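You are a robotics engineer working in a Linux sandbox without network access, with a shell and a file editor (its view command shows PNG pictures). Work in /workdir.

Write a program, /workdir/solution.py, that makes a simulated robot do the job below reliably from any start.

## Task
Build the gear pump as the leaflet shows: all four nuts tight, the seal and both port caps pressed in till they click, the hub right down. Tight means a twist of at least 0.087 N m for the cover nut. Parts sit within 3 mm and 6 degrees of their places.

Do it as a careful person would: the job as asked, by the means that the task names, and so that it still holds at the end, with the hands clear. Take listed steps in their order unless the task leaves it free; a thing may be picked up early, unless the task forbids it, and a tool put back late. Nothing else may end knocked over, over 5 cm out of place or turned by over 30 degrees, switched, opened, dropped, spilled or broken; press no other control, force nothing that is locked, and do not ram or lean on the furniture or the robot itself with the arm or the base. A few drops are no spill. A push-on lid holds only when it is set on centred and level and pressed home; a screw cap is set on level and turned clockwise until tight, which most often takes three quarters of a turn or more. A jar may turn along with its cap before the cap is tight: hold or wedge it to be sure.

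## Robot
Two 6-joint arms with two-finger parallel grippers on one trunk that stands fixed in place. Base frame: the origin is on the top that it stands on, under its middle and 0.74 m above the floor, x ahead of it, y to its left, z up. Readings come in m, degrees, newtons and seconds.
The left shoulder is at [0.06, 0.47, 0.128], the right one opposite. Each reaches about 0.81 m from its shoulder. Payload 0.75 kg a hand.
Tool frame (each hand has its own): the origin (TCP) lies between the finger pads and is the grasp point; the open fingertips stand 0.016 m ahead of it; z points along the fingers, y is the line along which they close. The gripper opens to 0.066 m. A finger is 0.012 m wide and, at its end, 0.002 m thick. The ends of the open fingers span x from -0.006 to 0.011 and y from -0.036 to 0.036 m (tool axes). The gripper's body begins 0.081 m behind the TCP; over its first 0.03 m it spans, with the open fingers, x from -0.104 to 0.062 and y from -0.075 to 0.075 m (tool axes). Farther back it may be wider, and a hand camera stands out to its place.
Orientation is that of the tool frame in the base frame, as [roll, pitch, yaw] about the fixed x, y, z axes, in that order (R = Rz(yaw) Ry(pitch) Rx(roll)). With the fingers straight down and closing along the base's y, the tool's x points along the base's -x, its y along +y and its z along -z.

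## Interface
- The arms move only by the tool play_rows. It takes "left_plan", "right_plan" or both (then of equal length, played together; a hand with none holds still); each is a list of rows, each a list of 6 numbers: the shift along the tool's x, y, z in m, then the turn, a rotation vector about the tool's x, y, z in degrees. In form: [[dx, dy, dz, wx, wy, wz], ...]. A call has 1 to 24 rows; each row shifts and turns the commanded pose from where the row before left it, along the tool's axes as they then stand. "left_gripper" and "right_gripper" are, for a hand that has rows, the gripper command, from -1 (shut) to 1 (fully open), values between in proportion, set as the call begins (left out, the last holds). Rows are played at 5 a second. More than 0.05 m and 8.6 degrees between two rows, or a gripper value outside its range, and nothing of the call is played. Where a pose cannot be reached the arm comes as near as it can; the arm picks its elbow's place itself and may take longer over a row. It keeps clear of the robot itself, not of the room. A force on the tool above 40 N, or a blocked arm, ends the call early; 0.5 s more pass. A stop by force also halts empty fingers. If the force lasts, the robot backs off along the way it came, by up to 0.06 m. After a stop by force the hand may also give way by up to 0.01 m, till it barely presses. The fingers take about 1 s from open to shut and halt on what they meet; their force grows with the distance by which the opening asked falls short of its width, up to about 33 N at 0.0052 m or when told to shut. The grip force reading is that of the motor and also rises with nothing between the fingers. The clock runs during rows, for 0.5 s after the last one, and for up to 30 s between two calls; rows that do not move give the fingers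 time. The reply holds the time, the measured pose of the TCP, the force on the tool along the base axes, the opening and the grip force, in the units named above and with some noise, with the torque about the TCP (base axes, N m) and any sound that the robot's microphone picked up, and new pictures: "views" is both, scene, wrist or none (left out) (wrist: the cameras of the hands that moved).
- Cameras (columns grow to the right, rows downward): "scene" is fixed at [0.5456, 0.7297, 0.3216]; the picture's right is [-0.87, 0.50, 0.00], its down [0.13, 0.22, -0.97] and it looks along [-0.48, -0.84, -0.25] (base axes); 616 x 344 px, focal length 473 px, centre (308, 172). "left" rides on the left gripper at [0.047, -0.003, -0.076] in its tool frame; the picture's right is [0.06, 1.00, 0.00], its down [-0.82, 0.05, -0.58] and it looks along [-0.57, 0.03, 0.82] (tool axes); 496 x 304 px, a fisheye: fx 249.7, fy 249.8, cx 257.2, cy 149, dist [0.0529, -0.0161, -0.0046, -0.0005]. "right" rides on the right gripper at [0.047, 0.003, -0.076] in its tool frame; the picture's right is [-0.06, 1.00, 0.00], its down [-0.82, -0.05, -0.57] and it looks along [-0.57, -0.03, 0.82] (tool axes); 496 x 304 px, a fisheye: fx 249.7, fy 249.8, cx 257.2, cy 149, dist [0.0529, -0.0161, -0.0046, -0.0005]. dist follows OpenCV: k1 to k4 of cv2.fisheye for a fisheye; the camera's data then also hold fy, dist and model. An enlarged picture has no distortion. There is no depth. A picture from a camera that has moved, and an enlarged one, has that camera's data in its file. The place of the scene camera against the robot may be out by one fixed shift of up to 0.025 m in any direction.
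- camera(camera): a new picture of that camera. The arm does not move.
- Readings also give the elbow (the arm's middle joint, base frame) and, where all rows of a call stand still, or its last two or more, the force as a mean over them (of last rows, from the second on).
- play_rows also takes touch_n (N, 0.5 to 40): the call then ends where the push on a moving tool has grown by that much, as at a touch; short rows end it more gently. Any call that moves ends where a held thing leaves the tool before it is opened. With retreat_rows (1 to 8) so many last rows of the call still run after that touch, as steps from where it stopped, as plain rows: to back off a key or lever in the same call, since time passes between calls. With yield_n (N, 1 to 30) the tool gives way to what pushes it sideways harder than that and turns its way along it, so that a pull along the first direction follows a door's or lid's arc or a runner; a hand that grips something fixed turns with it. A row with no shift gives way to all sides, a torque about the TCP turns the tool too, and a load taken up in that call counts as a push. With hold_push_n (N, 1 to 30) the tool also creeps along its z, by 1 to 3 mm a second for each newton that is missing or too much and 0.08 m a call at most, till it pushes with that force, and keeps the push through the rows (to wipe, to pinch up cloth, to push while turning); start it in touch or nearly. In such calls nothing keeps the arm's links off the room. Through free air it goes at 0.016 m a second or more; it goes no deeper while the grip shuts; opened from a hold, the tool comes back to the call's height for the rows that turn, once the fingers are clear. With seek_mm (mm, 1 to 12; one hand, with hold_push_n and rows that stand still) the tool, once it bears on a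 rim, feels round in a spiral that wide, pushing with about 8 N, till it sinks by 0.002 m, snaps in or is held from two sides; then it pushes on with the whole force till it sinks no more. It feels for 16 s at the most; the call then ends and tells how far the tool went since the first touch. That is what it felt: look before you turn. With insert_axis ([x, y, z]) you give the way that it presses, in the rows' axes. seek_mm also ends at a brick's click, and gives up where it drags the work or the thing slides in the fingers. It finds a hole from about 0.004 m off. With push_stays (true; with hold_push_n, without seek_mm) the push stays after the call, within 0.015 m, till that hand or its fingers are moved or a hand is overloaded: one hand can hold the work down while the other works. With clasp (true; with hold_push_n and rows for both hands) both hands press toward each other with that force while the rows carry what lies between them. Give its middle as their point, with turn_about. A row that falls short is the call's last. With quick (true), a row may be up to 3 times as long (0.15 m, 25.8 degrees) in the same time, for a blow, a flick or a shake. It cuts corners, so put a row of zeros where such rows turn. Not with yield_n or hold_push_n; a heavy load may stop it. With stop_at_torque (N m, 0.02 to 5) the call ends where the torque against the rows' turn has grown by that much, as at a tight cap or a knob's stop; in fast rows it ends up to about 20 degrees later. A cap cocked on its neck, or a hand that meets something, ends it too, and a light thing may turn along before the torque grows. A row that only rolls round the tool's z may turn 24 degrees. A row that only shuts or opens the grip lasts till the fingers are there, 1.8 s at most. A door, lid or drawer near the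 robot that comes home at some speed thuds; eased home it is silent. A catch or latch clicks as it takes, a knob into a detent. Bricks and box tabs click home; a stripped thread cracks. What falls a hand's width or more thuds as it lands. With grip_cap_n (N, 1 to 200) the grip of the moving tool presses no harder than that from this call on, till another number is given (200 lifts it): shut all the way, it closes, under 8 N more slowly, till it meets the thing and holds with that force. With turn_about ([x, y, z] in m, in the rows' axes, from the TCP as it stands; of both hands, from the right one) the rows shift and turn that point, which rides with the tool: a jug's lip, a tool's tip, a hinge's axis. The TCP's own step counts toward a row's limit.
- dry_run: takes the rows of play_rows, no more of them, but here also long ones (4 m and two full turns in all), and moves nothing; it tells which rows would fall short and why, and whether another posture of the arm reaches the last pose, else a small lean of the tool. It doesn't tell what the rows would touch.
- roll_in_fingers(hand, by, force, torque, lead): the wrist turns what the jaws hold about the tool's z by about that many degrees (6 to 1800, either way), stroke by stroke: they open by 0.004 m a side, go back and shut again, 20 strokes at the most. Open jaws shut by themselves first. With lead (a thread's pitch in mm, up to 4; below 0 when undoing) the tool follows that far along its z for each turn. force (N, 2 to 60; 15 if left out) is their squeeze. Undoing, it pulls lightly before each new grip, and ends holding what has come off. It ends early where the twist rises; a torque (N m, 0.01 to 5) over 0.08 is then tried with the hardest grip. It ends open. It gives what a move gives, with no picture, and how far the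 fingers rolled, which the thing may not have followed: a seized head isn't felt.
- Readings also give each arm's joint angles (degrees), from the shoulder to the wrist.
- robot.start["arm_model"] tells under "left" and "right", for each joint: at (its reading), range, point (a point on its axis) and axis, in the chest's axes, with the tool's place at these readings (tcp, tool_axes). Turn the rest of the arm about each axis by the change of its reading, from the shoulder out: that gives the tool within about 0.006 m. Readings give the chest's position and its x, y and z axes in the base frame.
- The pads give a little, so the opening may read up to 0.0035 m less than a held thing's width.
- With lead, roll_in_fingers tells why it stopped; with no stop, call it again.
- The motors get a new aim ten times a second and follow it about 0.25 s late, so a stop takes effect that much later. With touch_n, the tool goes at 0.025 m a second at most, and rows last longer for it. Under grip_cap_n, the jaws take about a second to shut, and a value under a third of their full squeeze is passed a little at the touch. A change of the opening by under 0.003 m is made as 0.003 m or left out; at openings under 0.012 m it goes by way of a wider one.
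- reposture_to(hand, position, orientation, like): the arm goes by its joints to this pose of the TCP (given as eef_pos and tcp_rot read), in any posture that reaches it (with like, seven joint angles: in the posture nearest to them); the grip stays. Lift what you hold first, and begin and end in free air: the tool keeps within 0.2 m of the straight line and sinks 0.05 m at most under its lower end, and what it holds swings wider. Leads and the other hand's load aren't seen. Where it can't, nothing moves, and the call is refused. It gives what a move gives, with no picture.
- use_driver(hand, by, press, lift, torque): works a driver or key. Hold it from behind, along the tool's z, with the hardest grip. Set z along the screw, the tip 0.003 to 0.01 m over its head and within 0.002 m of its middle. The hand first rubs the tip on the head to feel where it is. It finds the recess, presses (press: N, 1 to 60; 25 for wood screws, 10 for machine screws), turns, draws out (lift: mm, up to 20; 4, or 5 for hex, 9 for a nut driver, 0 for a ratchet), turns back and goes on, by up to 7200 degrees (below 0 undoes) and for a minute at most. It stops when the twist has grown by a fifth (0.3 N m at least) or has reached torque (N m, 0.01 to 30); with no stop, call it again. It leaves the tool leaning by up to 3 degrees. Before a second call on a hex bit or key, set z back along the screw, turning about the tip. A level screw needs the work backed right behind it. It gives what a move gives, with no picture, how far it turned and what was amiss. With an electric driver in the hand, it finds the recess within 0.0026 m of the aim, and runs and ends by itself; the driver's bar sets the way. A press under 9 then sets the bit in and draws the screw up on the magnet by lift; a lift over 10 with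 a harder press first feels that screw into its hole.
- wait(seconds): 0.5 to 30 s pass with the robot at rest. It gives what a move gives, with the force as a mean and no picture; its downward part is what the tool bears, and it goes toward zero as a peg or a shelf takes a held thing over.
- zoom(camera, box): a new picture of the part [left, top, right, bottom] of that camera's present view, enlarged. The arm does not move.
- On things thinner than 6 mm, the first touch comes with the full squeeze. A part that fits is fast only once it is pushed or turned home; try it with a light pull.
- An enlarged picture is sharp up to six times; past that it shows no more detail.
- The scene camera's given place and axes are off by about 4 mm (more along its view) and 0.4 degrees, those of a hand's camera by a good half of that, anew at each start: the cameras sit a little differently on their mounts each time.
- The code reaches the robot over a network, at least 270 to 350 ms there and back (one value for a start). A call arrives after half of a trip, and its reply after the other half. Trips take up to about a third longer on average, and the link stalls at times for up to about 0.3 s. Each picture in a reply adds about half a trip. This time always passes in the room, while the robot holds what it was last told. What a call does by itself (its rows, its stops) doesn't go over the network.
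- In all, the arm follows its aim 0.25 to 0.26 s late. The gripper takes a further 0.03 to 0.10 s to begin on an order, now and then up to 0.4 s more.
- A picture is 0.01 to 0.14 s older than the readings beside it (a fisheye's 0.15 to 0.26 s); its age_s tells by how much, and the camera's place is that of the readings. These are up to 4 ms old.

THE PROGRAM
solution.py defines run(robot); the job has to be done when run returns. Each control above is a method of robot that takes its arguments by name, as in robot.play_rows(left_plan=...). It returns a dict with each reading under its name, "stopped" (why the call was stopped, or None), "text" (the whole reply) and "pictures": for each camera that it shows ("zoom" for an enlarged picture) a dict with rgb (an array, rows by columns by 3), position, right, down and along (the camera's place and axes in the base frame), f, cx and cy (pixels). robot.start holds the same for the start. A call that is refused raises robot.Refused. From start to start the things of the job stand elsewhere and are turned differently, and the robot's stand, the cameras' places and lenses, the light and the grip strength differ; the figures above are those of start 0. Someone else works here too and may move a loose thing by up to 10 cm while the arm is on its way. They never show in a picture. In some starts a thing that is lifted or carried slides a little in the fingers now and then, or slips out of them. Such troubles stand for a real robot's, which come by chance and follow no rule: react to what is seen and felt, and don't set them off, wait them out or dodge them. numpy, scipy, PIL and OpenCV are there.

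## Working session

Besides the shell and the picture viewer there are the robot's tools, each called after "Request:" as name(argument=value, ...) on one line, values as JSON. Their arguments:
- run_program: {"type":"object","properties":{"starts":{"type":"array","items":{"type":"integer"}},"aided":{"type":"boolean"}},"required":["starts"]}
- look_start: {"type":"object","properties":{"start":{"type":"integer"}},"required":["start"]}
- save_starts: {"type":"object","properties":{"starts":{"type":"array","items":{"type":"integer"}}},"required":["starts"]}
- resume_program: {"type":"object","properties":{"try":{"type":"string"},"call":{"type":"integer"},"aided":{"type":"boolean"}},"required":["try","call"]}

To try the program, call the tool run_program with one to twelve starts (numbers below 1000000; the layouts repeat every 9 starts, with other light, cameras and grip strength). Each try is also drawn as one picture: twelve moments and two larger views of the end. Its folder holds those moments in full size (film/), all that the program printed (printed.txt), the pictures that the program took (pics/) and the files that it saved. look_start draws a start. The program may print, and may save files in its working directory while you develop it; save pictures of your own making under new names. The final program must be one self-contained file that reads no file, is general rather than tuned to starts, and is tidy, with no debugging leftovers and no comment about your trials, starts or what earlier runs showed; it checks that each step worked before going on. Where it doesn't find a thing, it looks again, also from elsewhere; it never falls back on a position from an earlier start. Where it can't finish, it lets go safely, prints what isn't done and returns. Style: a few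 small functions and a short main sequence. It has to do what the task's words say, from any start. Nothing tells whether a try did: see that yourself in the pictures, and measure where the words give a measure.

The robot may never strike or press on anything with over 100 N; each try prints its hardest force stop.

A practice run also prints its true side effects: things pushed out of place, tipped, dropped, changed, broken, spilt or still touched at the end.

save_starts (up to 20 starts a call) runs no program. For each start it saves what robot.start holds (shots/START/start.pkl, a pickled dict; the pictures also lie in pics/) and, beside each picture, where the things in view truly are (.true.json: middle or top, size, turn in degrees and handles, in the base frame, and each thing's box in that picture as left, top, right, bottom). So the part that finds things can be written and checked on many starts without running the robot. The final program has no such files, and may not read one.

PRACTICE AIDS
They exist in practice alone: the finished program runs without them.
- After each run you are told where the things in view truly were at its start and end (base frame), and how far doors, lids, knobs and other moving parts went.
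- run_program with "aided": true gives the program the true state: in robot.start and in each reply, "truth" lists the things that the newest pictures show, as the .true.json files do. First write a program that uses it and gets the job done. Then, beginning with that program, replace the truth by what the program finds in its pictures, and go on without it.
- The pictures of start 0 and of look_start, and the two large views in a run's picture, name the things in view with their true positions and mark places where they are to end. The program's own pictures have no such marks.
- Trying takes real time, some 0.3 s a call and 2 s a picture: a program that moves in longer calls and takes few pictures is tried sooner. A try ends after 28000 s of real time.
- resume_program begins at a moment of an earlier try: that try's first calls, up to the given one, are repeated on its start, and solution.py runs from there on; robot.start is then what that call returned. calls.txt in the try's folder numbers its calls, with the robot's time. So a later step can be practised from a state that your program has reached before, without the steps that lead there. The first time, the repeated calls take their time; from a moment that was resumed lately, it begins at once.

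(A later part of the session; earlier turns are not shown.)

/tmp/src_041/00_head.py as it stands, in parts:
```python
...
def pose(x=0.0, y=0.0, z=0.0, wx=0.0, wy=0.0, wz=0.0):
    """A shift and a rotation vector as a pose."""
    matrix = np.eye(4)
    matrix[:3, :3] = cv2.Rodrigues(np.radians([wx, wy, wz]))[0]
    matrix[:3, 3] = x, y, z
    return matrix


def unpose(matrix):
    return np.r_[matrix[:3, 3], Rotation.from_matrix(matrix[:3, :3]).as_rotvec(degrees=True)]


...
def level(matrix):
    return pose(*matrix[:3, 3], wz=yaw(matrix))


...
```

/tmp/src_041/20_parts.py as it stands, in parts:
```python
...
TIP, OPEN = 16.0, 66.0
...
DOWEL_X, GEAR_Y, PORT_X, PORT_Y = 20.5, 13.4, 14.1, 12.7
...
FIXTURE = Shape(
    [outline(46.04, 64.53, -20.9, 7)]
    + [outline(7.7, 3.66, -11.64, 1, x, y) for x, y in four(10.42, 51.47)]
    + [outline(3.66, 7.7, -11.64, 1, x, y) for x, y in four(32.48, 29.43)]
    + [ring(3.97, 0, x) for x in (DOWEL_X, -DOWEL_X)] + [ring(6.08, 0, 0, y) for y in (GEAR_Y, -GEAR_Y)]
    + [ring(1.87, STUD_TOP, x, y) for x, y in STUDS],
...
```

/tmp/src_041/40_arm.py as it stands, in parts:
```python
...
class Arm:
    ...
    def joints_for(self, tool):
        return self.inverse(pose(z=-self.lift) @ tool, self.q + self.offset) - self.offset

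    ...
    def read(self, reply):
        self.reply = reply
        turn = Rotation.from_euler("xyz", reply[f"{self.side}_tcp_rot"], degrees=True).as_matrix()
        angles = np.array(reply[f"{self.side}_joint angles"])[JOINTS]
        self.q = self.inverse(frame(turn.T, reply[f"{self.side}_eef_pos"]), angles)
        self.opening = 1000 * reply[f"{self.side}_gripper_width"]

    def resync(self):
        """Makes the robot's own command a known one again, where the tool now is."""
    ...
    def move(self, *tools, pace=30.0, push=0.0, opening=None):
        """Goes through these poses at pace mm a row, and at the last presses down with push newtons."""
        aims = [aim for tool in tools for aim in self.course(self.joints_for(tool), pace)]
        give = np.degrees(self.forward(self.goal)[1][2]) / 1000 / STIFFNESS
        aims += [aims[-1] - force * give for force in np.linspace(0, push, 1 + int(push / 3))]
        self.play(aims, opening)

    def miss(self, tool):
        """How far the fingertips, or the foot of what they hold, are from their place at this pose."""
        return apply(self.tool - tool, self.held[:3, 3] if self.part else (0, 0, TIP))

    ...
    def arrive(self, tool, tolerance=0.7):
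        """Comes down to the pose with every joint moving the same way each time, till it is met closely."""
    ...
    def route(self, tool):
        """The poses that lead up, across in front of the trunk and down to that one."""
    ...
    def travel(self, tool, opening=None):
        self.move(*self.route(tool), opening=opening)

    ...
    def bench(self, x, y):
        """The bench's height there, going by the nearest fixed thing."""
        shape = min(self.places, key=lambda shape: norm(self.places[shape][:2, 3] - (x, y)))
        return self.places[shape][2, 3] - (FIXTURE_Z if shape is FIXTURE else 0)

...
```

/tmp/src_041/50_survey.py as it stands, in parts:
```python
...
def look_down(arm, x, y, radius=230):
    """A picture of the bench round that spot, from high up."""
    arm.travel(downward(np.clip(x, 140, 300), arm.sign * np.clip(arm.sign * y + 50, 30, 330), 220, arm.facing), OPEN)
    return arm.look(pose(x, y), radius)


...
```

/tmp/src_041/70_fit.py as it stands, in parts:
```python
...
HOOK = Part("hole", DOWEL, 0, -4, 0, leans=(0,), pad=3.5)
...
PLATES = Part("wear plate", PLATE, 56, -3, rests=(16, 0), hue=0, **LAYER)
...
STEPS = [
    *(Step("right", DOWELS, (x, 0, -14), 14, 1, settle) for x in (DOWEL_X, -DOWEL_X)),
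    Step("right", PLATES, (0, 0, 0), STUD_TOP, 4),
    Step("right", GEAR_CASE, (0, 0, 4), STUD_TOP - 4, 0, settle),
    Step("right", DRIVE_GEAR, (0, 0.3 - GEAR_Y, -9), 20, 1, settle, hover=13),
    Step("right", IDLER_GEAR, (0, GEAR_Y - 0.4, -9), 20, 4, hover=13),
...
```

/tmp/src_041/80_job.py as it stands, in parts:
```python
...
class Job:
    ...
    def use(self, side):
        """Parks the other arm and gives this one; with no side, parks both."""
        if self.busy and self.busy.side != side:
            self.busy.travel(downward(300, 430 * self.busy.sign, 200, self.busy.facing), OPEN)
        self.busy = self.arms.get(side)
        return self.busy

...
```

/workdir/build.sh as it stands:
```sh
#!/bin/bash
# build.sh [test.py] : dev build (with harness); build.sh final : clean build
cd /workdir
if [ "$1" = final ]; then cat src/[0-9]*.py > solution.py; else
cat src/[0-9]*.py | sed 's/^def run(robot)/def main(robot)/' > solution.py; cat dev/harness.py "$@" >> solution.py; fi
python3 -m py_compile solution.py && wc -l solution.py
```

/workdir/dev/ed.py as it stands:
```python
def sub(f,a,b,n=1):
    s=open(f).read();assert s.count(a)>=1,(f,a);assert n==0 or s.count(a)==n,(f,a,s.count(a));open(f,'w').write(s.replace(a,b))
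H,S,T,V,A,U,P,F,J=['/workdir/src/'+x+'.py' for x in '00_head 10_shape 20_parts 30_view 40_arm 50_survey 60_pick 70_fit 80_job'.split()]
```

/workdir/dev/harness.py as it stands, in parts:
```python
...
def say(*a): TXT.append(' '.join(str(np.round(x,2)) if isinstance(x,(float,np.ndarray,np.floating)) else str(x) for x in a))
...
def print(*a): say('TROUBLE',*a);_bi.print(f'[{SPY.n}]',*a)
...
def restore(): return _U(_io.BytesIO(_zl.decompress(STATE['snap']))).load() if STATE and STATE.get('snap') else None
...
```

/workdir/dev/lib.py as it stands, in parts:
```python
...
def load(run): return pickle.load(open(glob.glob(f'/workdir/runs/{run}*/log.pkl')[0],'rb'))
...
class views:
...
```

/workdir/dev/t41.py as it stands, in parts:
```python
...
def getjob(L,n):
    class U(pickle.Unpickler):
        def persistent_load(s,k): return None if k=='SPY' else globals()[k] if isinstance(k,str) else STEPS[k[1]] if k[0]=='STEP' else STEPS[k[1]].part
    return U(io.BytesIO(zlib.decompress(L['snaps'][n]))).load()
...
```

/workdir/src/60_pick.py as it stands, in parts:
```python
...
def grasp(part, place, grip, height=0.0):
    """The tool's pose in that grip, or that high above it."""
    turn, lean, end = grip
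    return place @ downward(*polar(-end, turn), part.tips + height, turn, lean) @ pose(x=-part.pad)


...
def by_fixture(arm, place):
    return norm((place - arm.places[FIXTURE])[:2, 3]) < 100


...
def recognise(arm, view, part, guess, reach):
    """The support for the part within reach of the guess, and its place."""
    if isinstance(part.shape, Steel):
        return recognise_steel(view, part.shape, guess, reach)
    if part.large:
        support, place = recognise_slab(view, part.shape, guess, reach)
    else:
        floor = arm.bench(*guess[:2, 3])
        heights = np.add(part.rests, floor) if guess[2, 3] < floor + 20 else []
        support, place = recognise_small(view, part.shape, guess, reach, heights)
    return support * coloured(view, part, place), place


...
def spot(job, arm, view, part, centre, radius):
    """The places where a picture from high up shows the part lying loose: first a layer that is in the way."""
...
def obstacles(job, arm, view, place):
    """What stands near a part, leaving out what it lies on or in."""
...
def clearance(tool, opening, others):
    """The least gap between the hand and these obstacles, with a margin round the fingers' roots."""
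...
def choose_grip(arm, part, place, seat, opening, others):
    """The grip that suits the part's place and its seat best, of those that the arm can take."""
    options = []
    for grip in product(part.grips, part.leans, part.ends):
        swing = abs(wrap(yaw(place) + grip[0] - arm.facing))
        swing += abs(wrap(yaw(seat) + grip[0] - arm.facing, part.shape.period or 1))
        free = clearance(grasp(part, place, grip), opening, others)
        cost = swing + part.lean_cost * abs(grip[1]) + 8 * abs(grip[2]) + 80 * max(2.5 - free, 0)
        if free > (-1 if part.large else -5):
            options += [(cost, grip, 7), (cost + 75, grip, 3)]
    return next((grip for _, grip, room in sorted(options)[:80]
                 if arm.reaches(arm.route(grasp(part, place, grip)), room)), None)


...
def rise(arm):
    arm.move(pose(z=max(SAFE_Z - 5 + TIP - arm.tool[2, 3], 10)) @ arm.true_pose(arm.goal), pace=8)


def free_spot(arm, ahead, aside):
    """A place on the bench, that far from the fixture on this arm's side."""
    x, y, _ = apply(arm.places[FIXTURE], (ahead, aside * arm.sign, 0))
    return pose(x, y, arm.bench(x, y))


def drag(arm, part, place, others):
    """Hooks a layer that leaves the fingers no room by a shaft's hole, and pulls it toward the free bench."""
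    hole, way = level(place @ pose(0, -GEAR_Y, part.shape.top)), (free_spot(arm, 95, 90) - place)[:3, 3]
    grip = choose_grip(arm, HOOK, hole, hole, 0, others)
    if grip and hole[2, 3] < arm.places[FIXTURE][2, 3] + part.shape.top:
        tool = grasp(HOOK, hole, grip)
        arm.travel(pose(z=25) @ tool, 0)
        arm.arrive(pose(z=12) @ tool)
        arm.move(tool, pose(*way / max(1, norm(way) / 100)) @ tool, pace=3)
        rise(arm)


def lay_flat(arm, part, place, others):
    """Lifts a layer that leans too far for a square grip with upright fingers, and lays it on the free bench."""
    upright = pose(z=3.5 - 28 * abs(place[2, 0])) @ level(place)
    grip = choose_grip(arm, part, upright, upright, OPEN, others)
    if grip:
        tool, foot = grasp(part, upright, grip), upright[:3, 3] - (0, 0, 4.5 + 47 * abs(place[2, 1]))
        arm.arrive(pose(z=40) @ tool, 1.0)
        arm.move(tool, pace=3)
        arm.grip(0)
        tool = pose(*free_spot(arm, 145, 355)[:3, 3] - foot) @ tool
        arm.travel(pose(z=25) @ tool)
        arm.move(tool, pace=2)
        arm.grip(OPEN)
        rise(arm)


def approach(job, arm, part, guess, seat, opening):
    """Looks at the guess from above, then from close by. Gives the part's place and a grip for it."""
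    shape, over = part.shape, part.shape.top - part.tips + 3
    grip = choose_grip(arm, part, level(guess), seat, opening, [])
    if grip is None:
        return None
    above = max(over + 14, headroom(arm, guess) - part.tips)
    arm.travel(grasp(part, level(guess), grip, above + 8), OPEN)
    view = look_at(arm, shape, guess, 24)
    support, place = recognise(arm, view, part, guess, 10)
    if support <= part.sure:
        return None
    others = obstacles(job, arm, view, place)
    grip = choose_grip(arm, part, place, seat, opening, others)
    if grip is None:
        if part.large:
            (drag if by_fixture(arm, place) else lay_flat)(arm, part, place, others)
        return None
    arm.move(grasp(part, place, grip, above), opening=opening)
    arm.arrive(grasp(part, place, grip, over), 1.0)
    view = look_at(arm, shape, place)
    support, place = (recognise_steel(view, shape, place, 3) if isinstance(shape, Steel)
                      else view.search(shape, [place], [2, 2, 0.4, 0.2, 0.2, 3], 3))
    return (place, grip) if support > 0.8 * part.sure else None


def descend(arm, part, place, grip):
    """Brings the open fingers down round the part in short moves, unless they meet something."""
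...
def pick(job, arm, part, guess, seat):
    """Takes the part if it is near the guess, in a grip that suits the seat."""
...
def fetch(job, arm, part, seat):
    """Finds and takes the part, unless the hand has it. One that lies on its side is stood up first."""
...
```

```bash
cd /workdir; grep -v "search@\|fit@\|reach " runs/043_start619/trace.txt | cut -c1-170 | head -110
```

```text
  GRIP wear plate (270, 0, 0) clear 9.0 cpu 0.03
  128 t293.4 r mv [ 154.9 -291.    44. ] err [-1.5  1.5  0.7] [ 0.4 -0.3 -0.3] F [-0.4, 1.3, 2.8] w 65.5 
  129 look f432
  GRIP wear plate (270, 14, 0) clear 2.16 cpu 0.09
  133 t299.3 r mv [ 148.9 -293.3   36. ] err [-0.9  1.9  2.7] [ 0.3  0.2 -0.3] F [1.6, 4.3, 1.4] w 65.5 
  135 t305.2 r ARR [ 153.6 -293.3   22.9] err [ 0.2  0.3 -0.4] [-0.  -0.1 -0.3] F [1.8, -0.5, 2.9] w 65.5 
  136 look f422
  137 t308.1 r mv [ 157.4 -293.9   13.7] err [0.6 2.7 1.2] [ 0.4  0.  -0.1] F [-2.2, -1.9, 9.5] w 65.5 
  138 grip 0.0 -> w 55.7 f 28.9 [ 155.6 -291.6   13.8]
  139 t313.0 r mv [ 157.4 -293.9   38.7] err [ 0.2 -3.2 -1.3] [-0.1 -0.1 -0.4] F [-0.9, 0.3, -6.5] w 55.7 
  PICK wear plate True
STEP 2 wear plate t 313.0
   # 142 play_rows stopped in row 9 (right hand): the held thing left the tool; the commanded pose is now the measured one
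TROUBLE the right arm had to stop: the wear plate slipped out; trying again
  144 grip 18.0 -> w 18.0 f 0.1 [ 156.6 -293.2  120.9]
  145 t321.8 r mv [ 156.6 -293.1  130.4] err [-0.6  0.2  0.3] [0.2 0.1 0.4] F [-1.5, 0.3, -3.1] w 18.0 
  146 t326.6 r mv [110.5   6.1 115. ] err [-0.1  0.2 -0.4] [-0.1 -0.1 -0.4] F [0.6, -0.8, 1.6] w 66.0 
  147 look f624
  148 t330.9 r mv [117.6   9.1 115. ] err [ 1.6 -0.4 -0.7] [ 0.1  0.  -0.2] F [0.3, 2.5, 2.5] w 66.0 
  149 look f624
CHECK wear plate least 0 None
  151 t337.8 r mv [ 156.1 -330.   220. ] err [0.4 0.5 2.5] [ 0.4 -0.1 -0.7] F [1.2, 3.5, 2.4] w 66.0 
  152 look f400
  SPOT PLATE [ 156. -298.] [[167.0, -168.0, 17.0], [167.0, -165.0, 12.0], [142.0, -340.0, 9.0]] cpu 2.16
  GRIP wear plate (270, 0, 0) clear 9.0 cpu 0.03
  154 t345.5 r mv [ 166.6 -165.1   45.3] err [-0.   0.5  0.9] [ 0.2 -0.2 -0.1] F [0.2, 0.3, 1.9] w 66.0 
  155 look f432
  GRIP wear plate (270, 0, 0) clear 9.0 cpu 0.05
  157 t348.2 r mv [ 167.3 -166.6   37. ] err [1.5 0.8 1.7] [ 0.2 -0.1 -0.3] F [1.3, 1.1, 2.6] w 66.0 
  160 t357.2 r ARR [ 167.3 -166.6   23. ] err [ 0.3 -0.5  0.9] [-0.1  0.1  0.1] F [0.9, 1.6, 1.9] w 66.0 
  161 look f428
  162 t360.1 r mv [ 167.2 -166.7   13.7] err [-0.8  0.1  0.6] [-0.1  0.1  0.1] F [1.7, 1.3, 3.4] w 66.0 
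  163 grip 0.0 -> w 55.7 f 28.7 [ 166.3 -166.5   13.5]
  164 t364.9 r mv [ 167.2 -166.7   38.7] err [-2.2 -2.  -3.5] [-0.6  0.2 -0.2] F [0.0, -0.6, -6.4] w 55.7 
  PICK wear plate True
  166 t369.9 r mv [110.5  19.4 104.3] err [ 0.1 -0.1 -2. ] [-0.5  0.1 -0.3] F [0.9, 1.1, 1.7] w 55.7 
  167 look f373
  HAND [ 0.1 -0.2 -0.2] [ 0.1 -0.   0.1]
  172 t388.9 r ARR [110.5  19.5  94.3] err [ 0.3 -0.1  0.4] [ 0.1 -0.   0.1] F [0.4, -0.4, 0.9] w 55.7 
  173 t392.2 r mv [110.5  19.5  83.8] err [0.  0.4 0.4] [-0. -0.  0.] F [-0.2, -2.3, -0.1] w 55.7 
  174 t395.1 r mv [110.5  19.5  71.8] err [0.1 0.5 1.8] [ 0.3 -0.  -0. ] F [1.1, 1.4, 0.4] w 55.7 
  175 t397.9 r mv [110.5  19.5  59.8] err [0.  0.  0.9] [ 0.2  0.  -0.1] F [0.7, 0.5, 0.3] w 55.7 
  176 t400.8 r mv [110.5  19.5  47.8] err [0.3 0.4 2. ] [ 0.   0.  -0.1] F [1.0, 0.5, 0.1] w 55.7 
  177 t402.9 r mv [110.5  19.5  47.8] err [ 0.2 -1.1 -8.6] [-0.8  0.1 -0.3] F [1.6, 2.8, 0.6] w 55.7 {'push': np.float64(10.97978445406661)}
  178 t404.4 r mv [110.5  19.5  47.8] err [-0.  -0.9 -7.2] [-1.1  0.1 -0.2] F [-0.4, -5.7, -3.1] w 55.7 
  179 t407.2 r mv [110.5  19.5  35.8] err [ 0.2  0.1 -0.6] [-0.3  0.  -0.2] F [0.5, 2.7, 0.5] w 55.7 
  180 t409.3 r mv [110.5  19.5  30.3] err [0.3 0.2 0. ] [-0.3  0.  -0.2] F [0.3, -2.1, 2.2] w 55.7 
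  LOWER True 4.01
  181 grip 64.0 -> w 63.8 f 0.1 [110.7  20.   30.3]
  182 t415.8 r mv [110.5  19.5 115. ] err [-0.5  0.6  0.5] [ 0.2 -0.2 -0.3] F [-1.5, 0.1, -3.7] w 63.8 
  183 t418.0 r mv [110.5   6.1 115. ] err [3.3 3.  3.6] [ 0.3 -0.1 -0.4] F [0.9, 8.1, 0.5] w 63.8 
  184 look f632
CHECK wear plate least 0 [-0.6  0.7 -0.3  0.  -0.   0. ]
  185 t423.7 r mv [ 140. -330.  220.] err [1.1 4.  2.9] [ 0.8 -0.7 -0.5] F [1.3, 3.2, 2.1] w 63.8 
  186 look f394
  SPOT PLATE [ 140 -280] [[142.0, -340.0, 9.0]] cpu 2.75
  GRIP wear plate (270, -14, 22) clear 9.0 cpu 0.38
  209 t439.6 r mv [ 125.4 -320.8   37.1] err [1.2 4.2 2.9] [ 0.5 -0.1 -0.2] F [0.5, 1.3, 2.2] w 63.8 
  210 look f445
  GRIP wear plate None clear None cpu 1.02
LAY [ 143. -342.   10.    6.  -13.   40.]
  GRIP wear plate (270, -14, 22) clear 6.27 cpu 0.56
  287 t477.7 r ARR [ 127.1 -322.8   43.1] err [0.5 0.7 1. ] [0.1 0.  0.4] F [1.2, 1.6, 2.6] w 63.8 
  288 t483.0 r mv [ 127.1 -322.8    3.1] err [-0.4  0.5  4.3] [ 0.1 -0.3 -0.2] F [-6.3, -5.6, 26.3] w 64.3 
  289 grip 0.0 -> w 8.2 f 23.6 [ 117.3 -320.7    4.3]
  291 t492.4 r mv [ 239.4 -319.9   24.7] err [ 1.  -0.4  1.3] [ 0.1 -0.1 -0.6] F [0.1, 0.0, 0.2] w 3.1 
  292 t497.1 r mv [ 239.4 -319.9   -0.3] err [2.1 0.8 5.6] [ 0.4 -0.6 -0.4] F [-5.3, 0.6, 21.0] w 3.1 
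  293 grip 66.0 -> w 65.8 f 0.1 [ 241.1 -319.     5.3]
  294 t505.5 r mv [ 239.4 -319.9  109.9] err [-0.2 -1.1 -1.1] [ 0.1 -0.1  0. ] F [-1.3, 0.5, -4.0] w 65.8 
  PICK wear plate False
  295 t509.0 r mv [ 140. -330.  220.] err [ 0.2  0.5 -3.9] [ 0.1 -0.1  0.3] F [0.1, -0.3, -3.7] w 65.8 
  296 look f389
  SPOT PLATE [ 140 -280] [] cpu 4.19
  297 t516.8 r mv [ 140. -170.  220.] err [ 1.5  0.3 -2.2] [-0.2 -0.1  0.1] F [-0.4, -5.1, -2.9] w 65.8 
  298 look f390
  SPOT PLATE [ 140 -120] [] cpu 4.01
  299 t524.1 r mv [140. -30. 220.] err [ 0.9  0.3 -1.8] [-0.3 -0.  -0.1] F [-0.7, -9.3, -3.7] w 65.8 
  300 look f390
  SPOT PLATE [140  20] [] cpu 4.05
  301 t532.5 r mv [ 140. -250.  220.] err [0.  0.9 0.3] [ 0.3 -0.3  0.1] F [0.5, 4.9, 1.9] w 65.8 
  302 look f387
  SPOT PLATE [  20 -200] [] cpu 4.09
  303 t539.7 r mv [ 140. -120.  220.] err [ 1.2 -0.3 -3.5] [-0.3 -0.1  0.2] F [-0.3, -6.4, -3.3] w 65.8 
  304 look f386
  SPOT PLATE [ 20 -70] [] cpu 4.31
  305 t548.7 r mv [ 280. -280.  220.] err [-0.9 -0.5 -0.8] [ 0.2 -0.3 -0. ] F [2.2, 3.4, 2.7] w 65.8 
  306 look f389
  SPOT PLATE [ 280 -230] [] cpu 4.41
  307 t556.7 r mv [ 280. -120.  220.] err [-0.5 -0.1 -2.2] [-0.5 -0.   0.1] F [-2.9, -5.9, -3.5] w 65.8 
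  308 look f390
  SPOT PLATE [280 -70] [] cpu 4.22
  309 t565.4 r mv [ 140. -330.  220.] err [-0.8  0.1 -2. ] [ 0.  -0.3 -0.2] F [2.8, 1.7, 1.7] w 65.8 
  310 look f385
  SPOT PLATE [  20 -280] [] cpu 4.4
  311 t575.0 r mv [230. -30. 220.] err [-2.1 -0.5 -2.2] [-0.6 -0.   0. ] F [-3.0, -9.5, -4.4] w 65.8 
  312 look f380
  SPOT PLATE [230  80] [] cpu 4.47
Traceback (most recent call last):
  File "solution.py", line 1514, in run
    try: main(SPY)
         ~~~~^^^^^
  File "solution.py", line 1529, in main
    install(job,STEPS[2]);arm.last_seen=None;fetch(job,arm,PLATES,arm.places[FIXTURE])
                                             ~~~~~^^^^^^^^^^^^^^^^^^^^^^^^^^^^^^^^^^^^
  File "solution.py", line 1142, in fetch
    raise Trouble(f"no {part.name} could be found and taken")
<run_path>.Trouble: no wear plate could be found and taken
```

View /workdir/runs/043_start619/film.png

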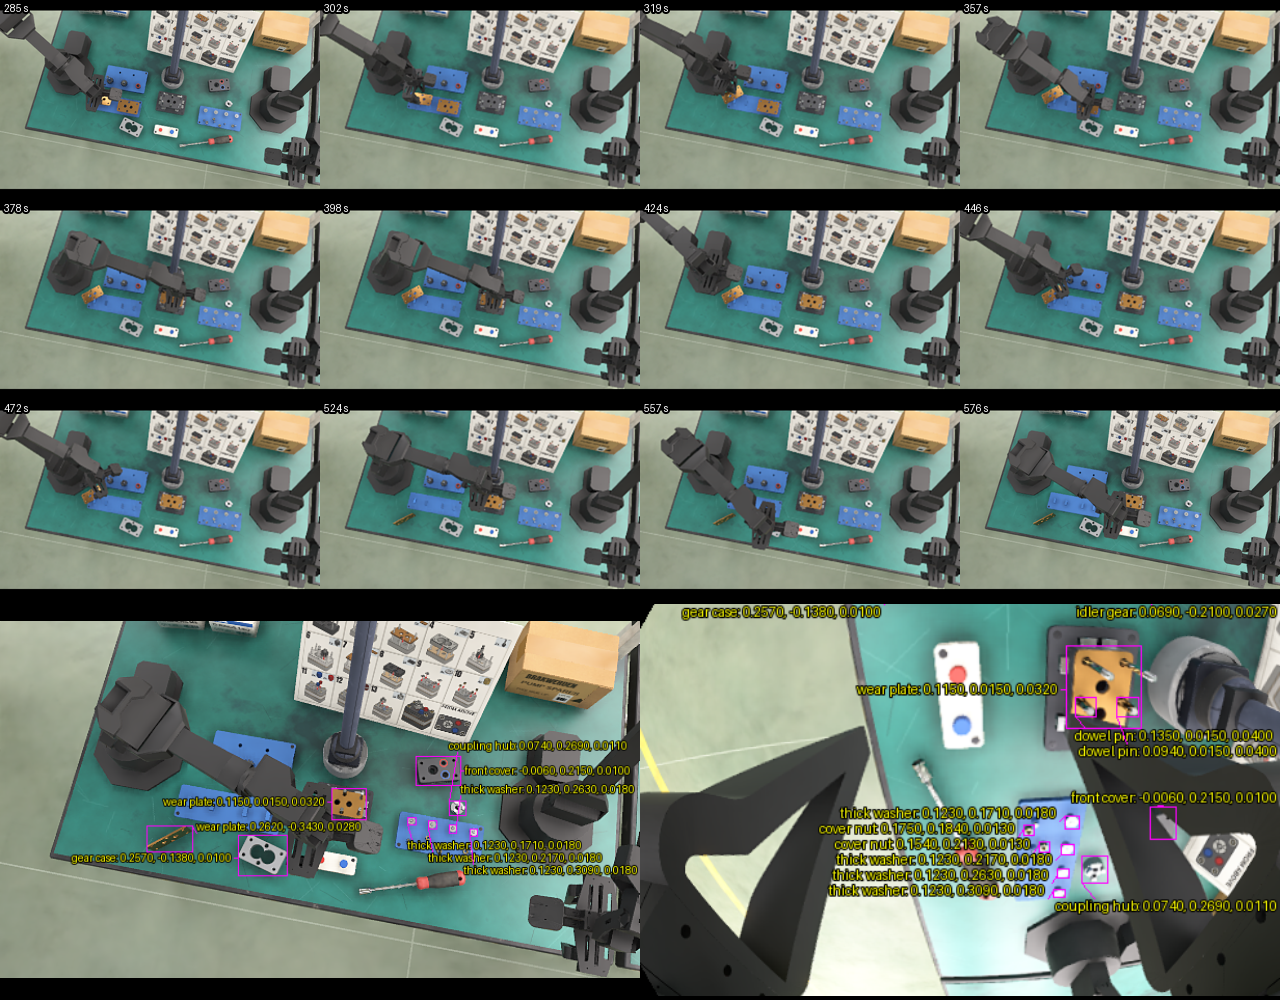

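```bash
cd /workdir/dev; python3 - <<'E'
from ed import *
s=open(P).read()
a=s.index('def drag(');b=s.index('def approach(')
new='''def drag(arm, part, place, others):
    """Hooks a layer that leaves the fingers no room by a shaft's hole, and pulls it toward the free bench."""
    hole, way = level(place @ pose(0, -GEAR_Y, part.shape.top)), (free_spot(arm, 95, 90) - place)[:3, 3]
    grip = choose_grip(arm, HOOK, hole, hole, 0, others)
    if grip and hole[2, 3] < arm.places[FIXTURE][2, 3] + part.shape.top:
        tool = grasp(HOOK, hole, grip)
        arm.travel(pose(z=25) @ tool, 0)
        arm.arrive(pose(z=12) @ tool)
        for shift in np.linspace(0, way / max(1, norm(way) / 100), 11):
            arm.move(pose(*shift) @ tool, pace=3)
            if norm(arm.miss(pose(*shift) @ tool)[:2]) > 7:
                break
        arm.resync()
        rise(arm)


def lay_flat(arm, part, place, others):
    """Lifts a layer that leans too far for a square grip with upright fingers, and lays it on the free bench."""
    upright = pose(z=3.5 - 28 * abs(place[2, 0])) @ level(place)
    grip = choose_grip(arm, part, upright, upright, OPEN, others)
    if grip:
        tool, foot = grasp(part, upright, grip), upright[:3, 3] - (0, 0, 4.5 + 47 * abs(place[2, 1]))
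        arm.arrive(pose(z=40) @ tool, 1.0)
        if descend(arm, part, upright, grip) and arm.miss(tool)[2] < 2.5:
            arm.grip(0)
            tool = pose(*free_spot(arm, 145, 355)[:3, 3] - foot) @ tool
            arm.travel(pose(z=25) @ tool)
            arm.move(tool, pace=2)
            arm.grip(OPEN)
        rise(arm)


'''
open(P,'w').write(s[:a]+new+s[b:])
E
cat > k4.py <<'E'
_i0=install
def install(job,step):
    say('STEP',STEPS.index(step),step.part.name,'t',SPY.clock);_i0(job,step)
_lf0=lay_flat
def lay_flat(arm,part,place,others):
    say('LAY',np.round(unpose(place)));_lf0(arm,part,place,others)
def main(robot):
    job=restore()
    for a in job.arms.values(): a.read(robot.start)
    arm=job.use('right');arm.resync();arm.bumps=[];arm.command=18/33-1
    place=pose(156.5,-297.1,15.5,0,-20.4,1.6)
    arm.travel(grasp(PLATES,level(place),(270,0,0),32),OPEN)
    lay_flat(arm,PLATES,place,[])
    install(job,STEPS[2]);arm.last_seen=None;fetch(job,arm,PLATES,arm.places[FIXTURE])
    _bi.print('RECOVERED')
E
cd ..; ./build.sh dev/state.py dev/k4.py
```

```text
1536 solution.py
```

Request:
resume_program(try="041_start619", call=125)

```text
start 619: the program ran to its end; ended at 312 s after 10 calls; force stops 0; side effects: gear wear is still touched; picture: runs/044_start619/film.png
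truly, at the start (base frame, m): drive gear middle [0.069, -0.275, 0.045], turned 90.0 degrees; idler gear middle [0.069, -0.21, 0.027], turned 90.0 degrees; wear plate middle [0.162, -0.295, 0.018], turned 92.0 degrees; wear plate middle [0.17, -0.171, 0.018], turned 90.0 degrees; thick washer middle [0.123, 0.171, 0.018], turned 90.0 degrees; thick washer middle [0.123, 0.217, 0.018], turned 90.0 degrees; thick washer middle [0.123, 0.263, 0.018], turned 90.0 degrees; thick washer middle [0.123, 0.309, 0.018], turned 90.0 degrees; gear case middle [0.257, -0.138, 0.01], turned 75.0 degrees; front cover middle [-0.006, 0.215, 0.01], turned 106.0 degrees; coupling hub middle [0.074, 0.269, 0.011], turned 90.0 degrees; cover nut middle [0.175, 0.184, 0.013], turned 105.0 degrees; cover nut middle [0.154, 0.213, 0.013], turned 88.0 degrees; cover nut middle [0.178, 0.241, 0.013], turned 91.0 degrees; cover nut middle [0.169, 0.298, 0.013], turned 83.0 degrees; shaft seal middle [0.069, -0.146, 0.02], turned 90.0 degrees
truly, at the end (base frame, m): drive gear middle [0.069, -0.275, 0.045], turned 90.0 degrees; idler gear middle [0.069, -0.21, 0.027], turned 90.0 degrees; dowel pin middle [0.135, 0.015, 0.04], turned 90.0 degrees; wear plate middle [0.156, -0.301, 0.034], turned 91.0 degrees; dowel pin middle [0.094, 0.015, 0.04], turned 90.0 degrees; wear plate middle [0.17, -0.171, 0.018], turned 90.0 degrees; thick washer middle [0.123, 0.171, 0.018], turned 90.0 degrees; thick washer middle [0.123, 0.217, 0.018], turned 90.0 degrees; thick washer middle [0.123, 0.263, 0.018], turned 90.0 degrees; thick washer middle [0.123, 0.309, 0.018], turned 90.0 degrees; gear case middle [0.257, -0.138, 0.01], turned 75.0 degrees; front cover middle [-0.006, 0.215, 0.01],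 turned 106.0 degrees; coupling hub middle [0.074, 0.269, 0.011], turned 90.0 degrees; cover nut middle [0.175, 0.184, 0.013], turned 105.0 degrees; cover nut middle [0.154, 0.213, 0.013], turned 88.0 degrees; cover nut middle [0.178, 0.241, 0.013], turned 91.0 degrees
e "solution.py", line 534, in send
    raise Trouble(f"the {self.side} arm had to stop: {reason}")
<run_path>.Trouble: the right arm had to stop: stopped in row 4 (right hand): the held thing left the tool; the commanded pose is now the measured one

calls 135 clock 312.0 real 37
```

```bash
cd /workdir; grep -v "search@\|fit@\|reach " runs/044_start619/trace.txt | cut -c1-170 | head -20; cat runs/044_start619/calls.txt | tail -12
```

```text
  127 t293.0 r mv [ 156.4 -294.1   44.5] err [-0.8  1.7  0.8] [ 0.1 -0.2 -0.1] F [0.9, 0.6, 2.8] w 65.5 
LAY [ 156. -297.   16.    0.  -20.    2.]
  GRIP wear plate (270, 0, 0) clear 9.0 cpu 0.04
  131 t302.1 r ARR [ 156.4 -294.1   46.2] err [ 0.4  0.2 -0.6] [-0.1 -0.1 -0. ] F [1.7, 0.2, 2.6] w 65.5 
  132 t307.0 r mv [ 156.4 -294.1    6.2] err [0.  0.8 1.1] [ 0.2 -0.1 -0.3] F [-0.6, -0.8, 9.9] w 65.5 
  133 grip 0.0 -> w 51.1 f 29.2 [ 156.5 -293.3    7.3]
   # 134 play_rows stopped in row 4 (right hand): the held thing left the tool; the commanded pose is now the measured one
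Traceback (most recent call last):
  File "solution.py", line 1518, in run
    try: main(SPY)
         ~~~~^^^^^
  File "solution.py", line 1534, in main
    lay_flat(arm,PLATES,place,[])
    ~~~~~~~~^^^^^^^^^^^^^^^^^^^^^
  File "solution.py", line 1527, in lay_flat
    say('LAY',np.round(unpose(place)));_lf0(arm,part,place,others)
                                       ~~~~^^^^^^^^^^^^^^^^^^^^^^^
  File "solution.py", line 1045, in lay_flat
    arm.travel(pose(z=25) @ tool)
    ~~~~~~~~~~^^^^^^^^^^^^^^^^^^^
124 285.1 s play_rows
125 289.1 s play_rows
126 290.1 s reposture_to
127 293.0 s play_rows
128 293.4 s dry_run
129 296.4 s play_rows
130 299.2 s play_rows
131 302.1 s play_rows
132 307.0 s play_rows
133 309.0 s play_rows
134 311.0 s play_rows
135 312.0 s reposture_to
```

View /workdir/runs/044_start619/film.png

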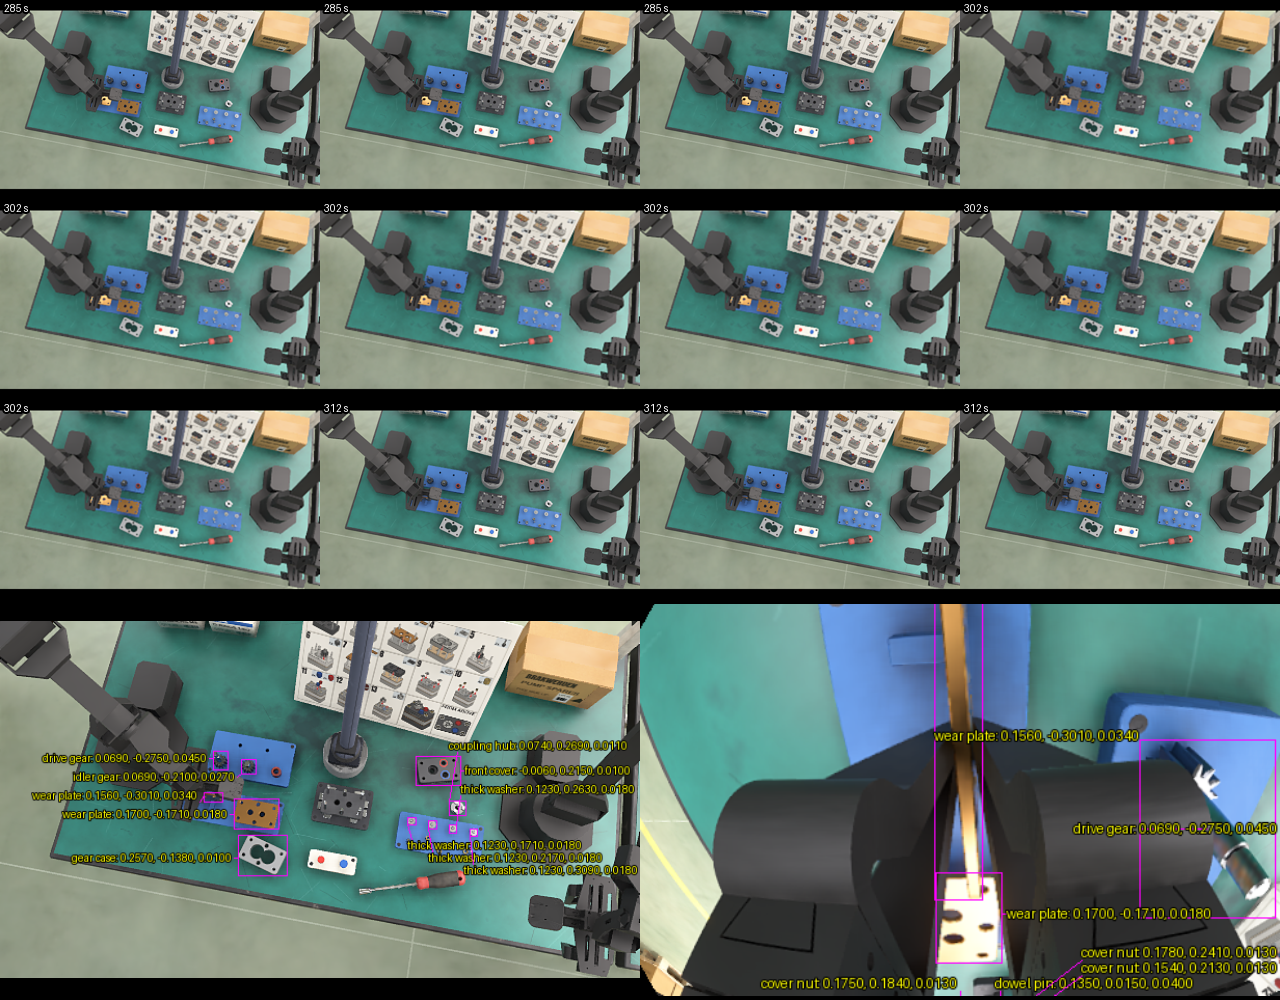

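```bash
cd /workdir/dev; python3 - <<'E'
from ed import *
s=open(P).read()
a=s.index('def lay_flat(');b=s.index('def approach(')
open(P,'w').write(s[:a]+s[b:])
sub(P,"(drag if by_fixture(arm, place) else lay_flat)(arm, part, place, others)","drag(arm, part, place, others)")
E
cat > k4.py <<'E'
_i0=install
def install(job,step):
    say('STEP',STEPS.index(step),step.part.name,'t',SPY.clock);_i0(job,step)
def main(robot):
    job=restore()
    for a in job.arms.values(): a.read(robot.start)
    arm=job.use('right');arm.resync();arm.bumps=[];arm.command=18/33-1
    place=pose(156.5,-297.1,15.5,0,-20.4,1.6)
    arm.travel(grasp(PLATES,level(place),(270,0,0),32),OPEN)
    drag(arm,PLATES,place,[])
    arm.grip(OPEN)
    v=look_down(arm,156,-280)
    say([np.round(unpose(p)) for p in spot(job,arm,v,PLATES,(156,-280),230)])
E
cd ..; ./build.sh dev/state.py dev/k4.py
```

```text
1518 solution.py
```

Request:
resume_program(try="041_start619", call=125)

```text
start 619: the program ran to its end; ended at 310 s after 10 calls; force stops 1, the hardest at 40 N; side effects: gear wear is still touched; picture: runs/045_start619/film.png
truly, at the start (base frame, m): drive gear middle [0.069, -0.275, 0.045], turned 90.0 degrees; idler gear middle [0.069, -0.21, 0.027], turned 90.0 degrees; wear plate middle [0.162, -0.295, 0.018], turned 92.0 degrees; wear plate middle [0.17, -0.171, 0.018], turned 90.0 degrees; thick washer middle [0.123, 0.171, 0.018], turned 90.0 degrees; thick washer middle [0.123, 0.217, 0.018], turned 90.0 degrees; thick washer middle [0.123, 0.263, 0.018], turned 90.0 degrees; thick washer middle [0.123, 0.309, 0.018], turned 90.0 degrees; gear case middle [0.257, -0.138, 0.01], turned 75.0 degrees; front cover middle [-0.006, 0.215, 0.01], turned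 106.0 degrees; coupling hub middle [0.074, 0.269, 0.011], turned 90.0 degrees; cover nut middle [0.175, 0.184, 0.013], turned 105.0 degrees; cover nut middle [0.154, 0.213, 0.013], turned 88.0 degrees; cover nut middle [0.178, 0.241, 0.013], turned 91.0 degrees; cover nut middle [0.169, 0.298, 0.013], turned 83.0 degrees; shaft seal middle [0.069, -0.146, 0.02], turned 90.0 degrees
truly, at the end (base frame, m): drive gear middle [0.069, -0.275, 0.045], turned 90.0 degrees; idler gear middle [0.069, -0.21, 0.027], turned 90.0 degrees; dowel pin middle [0.135, 0.015, 0.04], turned 90.0 degrees; wear plate middle [0.155, -0.289, 0.017], turned 94.0 degrees; dowel pin middle [0.094, 0.015, 0.04], turned 90.0 degrees; wear plate middle [0.17, -0.171, 0.018], turned 90.0 degrees; thick washer middle [0.123, 0.171, 0.018], turned 90.0 degrees; thick washer middle [0.123, 0.217, 0.018], turned 90.0 degrees; thick washer middle [0.123, 0.263, 0.018], turned 90.0 degrees; thick washer middle [0.123, 0.309, 0.018], turned 90.0 degrees; gear case middle [0.257, -0.138, 0.01], turned 75.0 degrees; front cover middle [-0.006, 0.215, 0.01], turned 106.0 degrees; coupling hub middle [0.074, 0.269, 0.011], turned 90.0 degrees; cover nut middle [0.175, 0.184, 0.013], turned 105.0 degrees; cover nut middle [0.154, 0.213, 0.013], turned 88.0 degrees; cover nut middle [0.178, 0.241, 0.013], turned 91.0 degrees
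e {self.side} arm had to stop: {reason}")
<run_path>.Trouble: the right arm had to stop: stopped in row 7 (right hand): the force on the tool passed its limit at 40 N (the readings are from after the stop); the commanded pose is now the measured one

calls 135 clock 310.3 real 31
```

```bash
cd /workdir; grep -v "search@\|fit@\|reach " runs/045_start619/trace.txt | cut -c1-200 | head -40
```

```text
  127 t293.0 r mv [ 156.4 -294.1   44.5] err [-0.8  1.7  0.8] [ 0.1 -0.2 -0.1] F [0.9, 0.6, 2.8] w 65.5 
  GRIP hole (270, 0, 0) clear 9.0 cpu 0.04
  129 t297.2 r mv [ 155.5 -307.    39.8] err [1.4 0.3 2.7] [ 0.3 -0.2 -0.3] F [1.4, -0.1, 2.0] w 0.0 
  131 t302.2 r ARR [ 155.5 -307.    26.8] err [ 0.3  0.8 -0.1] [-0.1 -0.1  0.1] F [1.8, 0.2, 2.6] w 0.0 
  132 t304.8 r mv [ 155.5 -307.    14.8] err [-0.1  2.   1.5] [-0.  -0.1 -0. ] F [-0.8, -1.1, 7.7] w 0.0 
  133 t307.1 r mv [ 157.7 -297.3   14.3] err [-3.5 -3.   1. ] [-0.2  0.5 -0.2] F [-8.7, -11.7, 20.6] w 0.0 
   # 134 play_rows stops so far: 1, the hardest at 40 N | stopped in row 7 (right hand): the force on the tool passed its limit at 40 N (the readings are from after the stop); the commanded pose is no
   # 135 reposture_to stops so far: 1, the hardest at 40 N
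Traceback (most recent call last):
  File "solution.py", line 1502, in run
    try: main(SPY)
         ~~~~^^^^^
  File "solution.py", line 1515, in main
    drag(arm,PLATES,place,[])
    ~~~~^^^^^^^^^^^^^^^^^^^^^
  File "solution.py", line 1028, in drag
    arm.move(pose(*shift) @ tool, pace=3)
    ~~~~~~~~^^^^^^^^^^^^^^^^^^^^^^^^^^^^^
  File "solution.py", line 1431, in g
    r=f(self,*a,**k);after(self,r,*a,**k);return r
  File "solution.py", line 582, in move
    self.play(aims, opening)
    ~~~~~~~~~^^^^^^^^^^^^^^^
  File "solution.py", line 547, in play
    self.send(rows_between([self.forward(q)[0] for q in [self.aim, *aims[start:start + 24]]]), opening)
    ~~~~~~~~~^^^^^^^^^^^^^^^^^^^^^^^^^^^^^^^^^^^^^^^^^^^^^^^^^^^^^^^^^^^^^^^^^^^^^^^^^^^^^^^^^^^^^^^^^^
  File "solution.py", line 534, in send
    raise Trouble(f"the {self.side} arm had to stop: {reason}")
<run_path>.Trouble: the right arm had to stop: stopped in row 7 (right hand): the force on the tool passed its limit at 40 N (the readings are from after the stop); the commanded pose is now the measu
```

```bash
cd /workdir; grep "reach \|GRIP" runs/043_start619/trace.txt | head -8; grep "search@129" runs/043_start619/trace.txt | tail -3; cd dev; cat > t93.py <<'E'
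from t41 import *
L=load('041_start619');V=views(L);ns=sorted(L['snaps']);job=getjob(L,ns[2]);arm=job.arms['right'];arm.bumps=[]
print(arm.limits.T)
v=V[135];s,p=recognise(arm,v,PLATES,pose(156,-294,15,wz=2),10)
ob=obstacles(job,arm,v,p)
for g in product((270,),(0,14,26,-14),(0,22,-22)):
    t=grasp(PLATES,p,g);print(g,round(clearance(t,66,ob),1),[np.round(arm.joints_for(x)) for x in arm.route(t)[-2:]])
E
python3 t93.py
```

```text
  127 reach True 7 [ 155. -291.   12.] q [ 62. -14. 148.  -2.  46. -29.]
  GRIP wear plate (270, 0, 0) clear 9.0 cpu 0.03
  130 reach False 7 [ 157. -293.   14.] q [ 78. -28. 163. -33.  30.  10.]
  131 reach False 7 [ 157. -293.   14.] q [ 68. -36. 170. -25.  15.  -6.]
  132 reach True 3 [ 157. -293.   14.] q [ 78. -28. 163. -33.  30.  10.]
  GRIP wear plate (270, 14, 0) clear 2.16 cpu 0.09
  141 reach True 8 [111.  21.  28.] q [83. 24. 95.  1. 47. -7.]
  153 reach True 7 [ 167. -165.   14.] q [ 71.   6. 124.  -2.  50. -19.]
    search@129 PLATE [ 156.2 -296.1   16.1    1.6] d [ 1.2 -2.2  0.1  0.   0.  -0.5] sup 0.96
[[-175. -104.    2. -175. -105. -175.]
 [ 175.   70.  178.  175.  126.  175.]]
(270, 0, 0) -3.9 [array([ 83., -32., 140., -23.,  70.,  -1.]), array([ 83., -17., 154., -31.,  44.,  13.])]
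(270, 0, 22) -2.4 [array([ 84., -27., 137., -23.,  69.,   0.]), array([ 84., -12., 150., -31.,  44.,  15.])]
(270, 0, -22) -2.4 [array([ 82., -37., 143., -23.,  72.,  -3.]), array([ 82., -21., 158., -31.,  44.,  12.])]
(270, 14, 0) 3.1 [array([ 78., -44., 148., -20.,  59.,  -8.]), array([ 78., -28., 163., -34.,  30.,  11.])]
(270, 14, 22) -1.5 [array([ 80., -39., 145., -21.,  57.,  -5.]), array([ 80., -22., 160., -37.,  29.,  16.])]
(270, 14, -22) 9.0 [array([ 75., -50., 150., -19.,  62., -13.]), array([ 75., -34., 166., -31.,  31.,   5.])]
(270, 26, 0) 9.0 [array([ 68., -54., 154., -10.,  49., -24.]), array([ 68., -36., 171., -28.,  15.,  -4.])]
(270, 26, 22) -4.3 [array([ 73., -48., 152., -14.,  46., -17.]), array([ 73., -29., 168., -43.,  13.,  15.])]
(270, 26, -22) 9.0 [array([ 61., -60., 155.,  -5.,  53., -34.]), array([ 61., -44., 174., -10.,  18., -28.])]
(270, -14, 0) -3.6 [array([ 84., -20., 133., -24.,  80.,   2.]), array([ 84.,  -5., 145., -28.,  56.,  13.])]
(270, -14, 22) -3.1 [array([ 85., -16., 129., -23.,  80.,   3.]), array([ 85.,  -2., 140., -27.,  57.,  13.])]
(270, -14, -22) -6.9 [array([ 83., -25., 137., -24.,  81.,   1.]), array([ 83.,  -9., 149., -28.,  56.,  13.])]
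```

```bash
cd /workdir/dev; python3 - <<'E'
from ed import *
sub(P,"if norm(arm.miss(pose(*shift) @ tool)[:2]) > 7:",'if norm(arm.reply[f"{arm.side}_force"]) > 18:')
sub(P,"if free > (-1 if part.large else -5):","if free > (-1 if part.large and by_fixture(arm, place) else -5):")
sub(P,'''        if part.large:
            drag(''','''        if part.large and by_fixture(arm, place):
            drag(''')
E
cat > k4.py <<'E'
_i0=install
def install(job,step):
    say('STEP',STEPS.index(step),step.part.name,'t',SPY.clock);_i0(job,step)
def main(robot):
    job=restore()
    for a in job.arms.values(): a.read(robot.start)
    arm=job.use('right');arm.resync();arm.bumps=[];arm.command=18/33-1
    PLATES.leans=(0,)
    pick(job,arm,PLATES,pose(155,-294,15.5,0,-20,2),arm.places[FIXTURE])
    PLATES.leans=(0,-14,14,-26,26)
    for i in 2,3,4: install(job,STEPS[i])
    _bi.print('RECOVERED')
E
cd ..; diff -r /tmp/src_041 src; ./build.sh dev/state.py dev/k4.py
```

```text
diff -r /tmp/src_041/60_pick.py src/60_pick.py
218c218
<         if free > (-1 if part.large else -5):
---
>         if free > (-1 if part.large and by_fixture(arm, place) else -5):
252c252,256
<         arm.move(tool, pose(*way / max(1, norm(way) / 100)) @ tool, pace=3)
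---
>         for shift in np.linspace(0, way / max(1, norm(way) / 100), 11):
>             arm.move(pose(*shift) @ tool, pace=3)
>             if norm(arm.reply[f"{arm.side}_force"]) > 18:
>                 break
>         arm.resync()
259c263
<     grip = choose_grip(arm, part, guess, seat, opening, [])
---
>     grip = choose_grip(arm, part, level(guess), seat, opening, [])
263c267
<     arm.travel(grasp(part, guess, grip, above + 8), OPEN)
---
>     arm.travel(grasp(part, level(guess), grip, above + 8), OPEN)
271c275
<         if part.large:
---
>         if part.large and by_fixture(arm, place):
1517 solution.py
```

Request:
resume_program(try="041_start619", call=125)

```text
start 619: the program ran to its end; ended at 302 s after 8 calls; force stops 1, the hardest at 43 N; side effects: none; picture: runs/046_start619/film.png
truly, at the start (base frame, m): drive gear middle [0.069, -0.275, 0.045], turned 90.0 degrees; idler gear middle [0.069, -0.21, 0.027], turned 90.0 degrees; wear plate middle [0.162, -0.295, 0.018], turned 92.0 degrees; wear plate middle [0.17, -0.171, 0.018], turned 90.0 degrees; thick washer middle [0.123, 0.171, 0.018], turned 90.0 degrees; thick washer middle [0.123, 0.217, 0.018], turned 90.0 degrees; thick washer middle [0.123, 0.263, 0.018], turned 90.0 degrees; thick washer middle [0.123, 0.309, 0.018], turned 90.0 degrees; gear case middle [0.257, -0.138, 0.01], turned 75.0 degrees; front cover middle [-0.006, 0.215, 0.01], turned 106.0 degrees; coupling hub middle [0.074, 0.269, 0.011], turned 90.0 degrees; cover nut middle [0.175, 0.184, 0.013], turned 105.0 degrees; cover nut middle [0.154, 0.213, 0.013], turned 88.0 degrees; cover nut middle [0.178, 0.241, 0.013], turned 91.0 degrees; cover nut middle [0.169, 0.298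, 0.013], turned 83.0 degrees; shaft seal middle [0.069, -0.146, 0.02], turned 90.0 degrees
truly, at the end (base frame, m): drive gear middle [0.071, -0.272, 0.045], turned 92.0 degrees; idler gear middle [0.069, -0.21, 0.027], turned 90.0 degrees; dowel pin middle [0.135, 0.015, 0.04], turned 90.0 degrees; wear plate middle [0.157, -0.297, 0.017], turned 92.0 degrees; dowel pin middle [0.094, 0.015, 0.04], turned 90.0 degrees; wear plate middle [0.17, -0.171, 0.018], turned 90.0 degrees; thick washer middle [0.123, 0.171, 0.018], turned 90.0 degrees; thick washer middle [0.123, 0.217, 0.018], turned 90.0 degrees; thick washer middle [0.123, 0.263, 0.018], turned 90.0 degrees; thick washer middle [0.123, 0.309, 0.018], turned 90.0 degrees; gear case middle [0.257, -0.138, 0.01], turned 75.0 degrees; front cover middle [-0.006, 0.215, 0.01], turned 106.0 degrees; coupling hub middle [0.074, 0.269, 0.011], turned 90.0 degrees; cover nut middle [0.175, 0.184, 0.013], turned 105.0 degrees; cover nut middle [0.154, 0.213, 0.013], turned 88.0 degrees; cover nut middle [0.178, 0.241, 0.013], turned 91.0 degrees
e {self.side} arm had to stop: {reason}")
<run_path>.Trouble: the right arm had to stop: stopped in row 7 (right hand): the force on the tool passed its limit at 43 N (the readings are from after the stop); the commanded pose is now the measured one

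calls 133 clock 301.7 real 21
```

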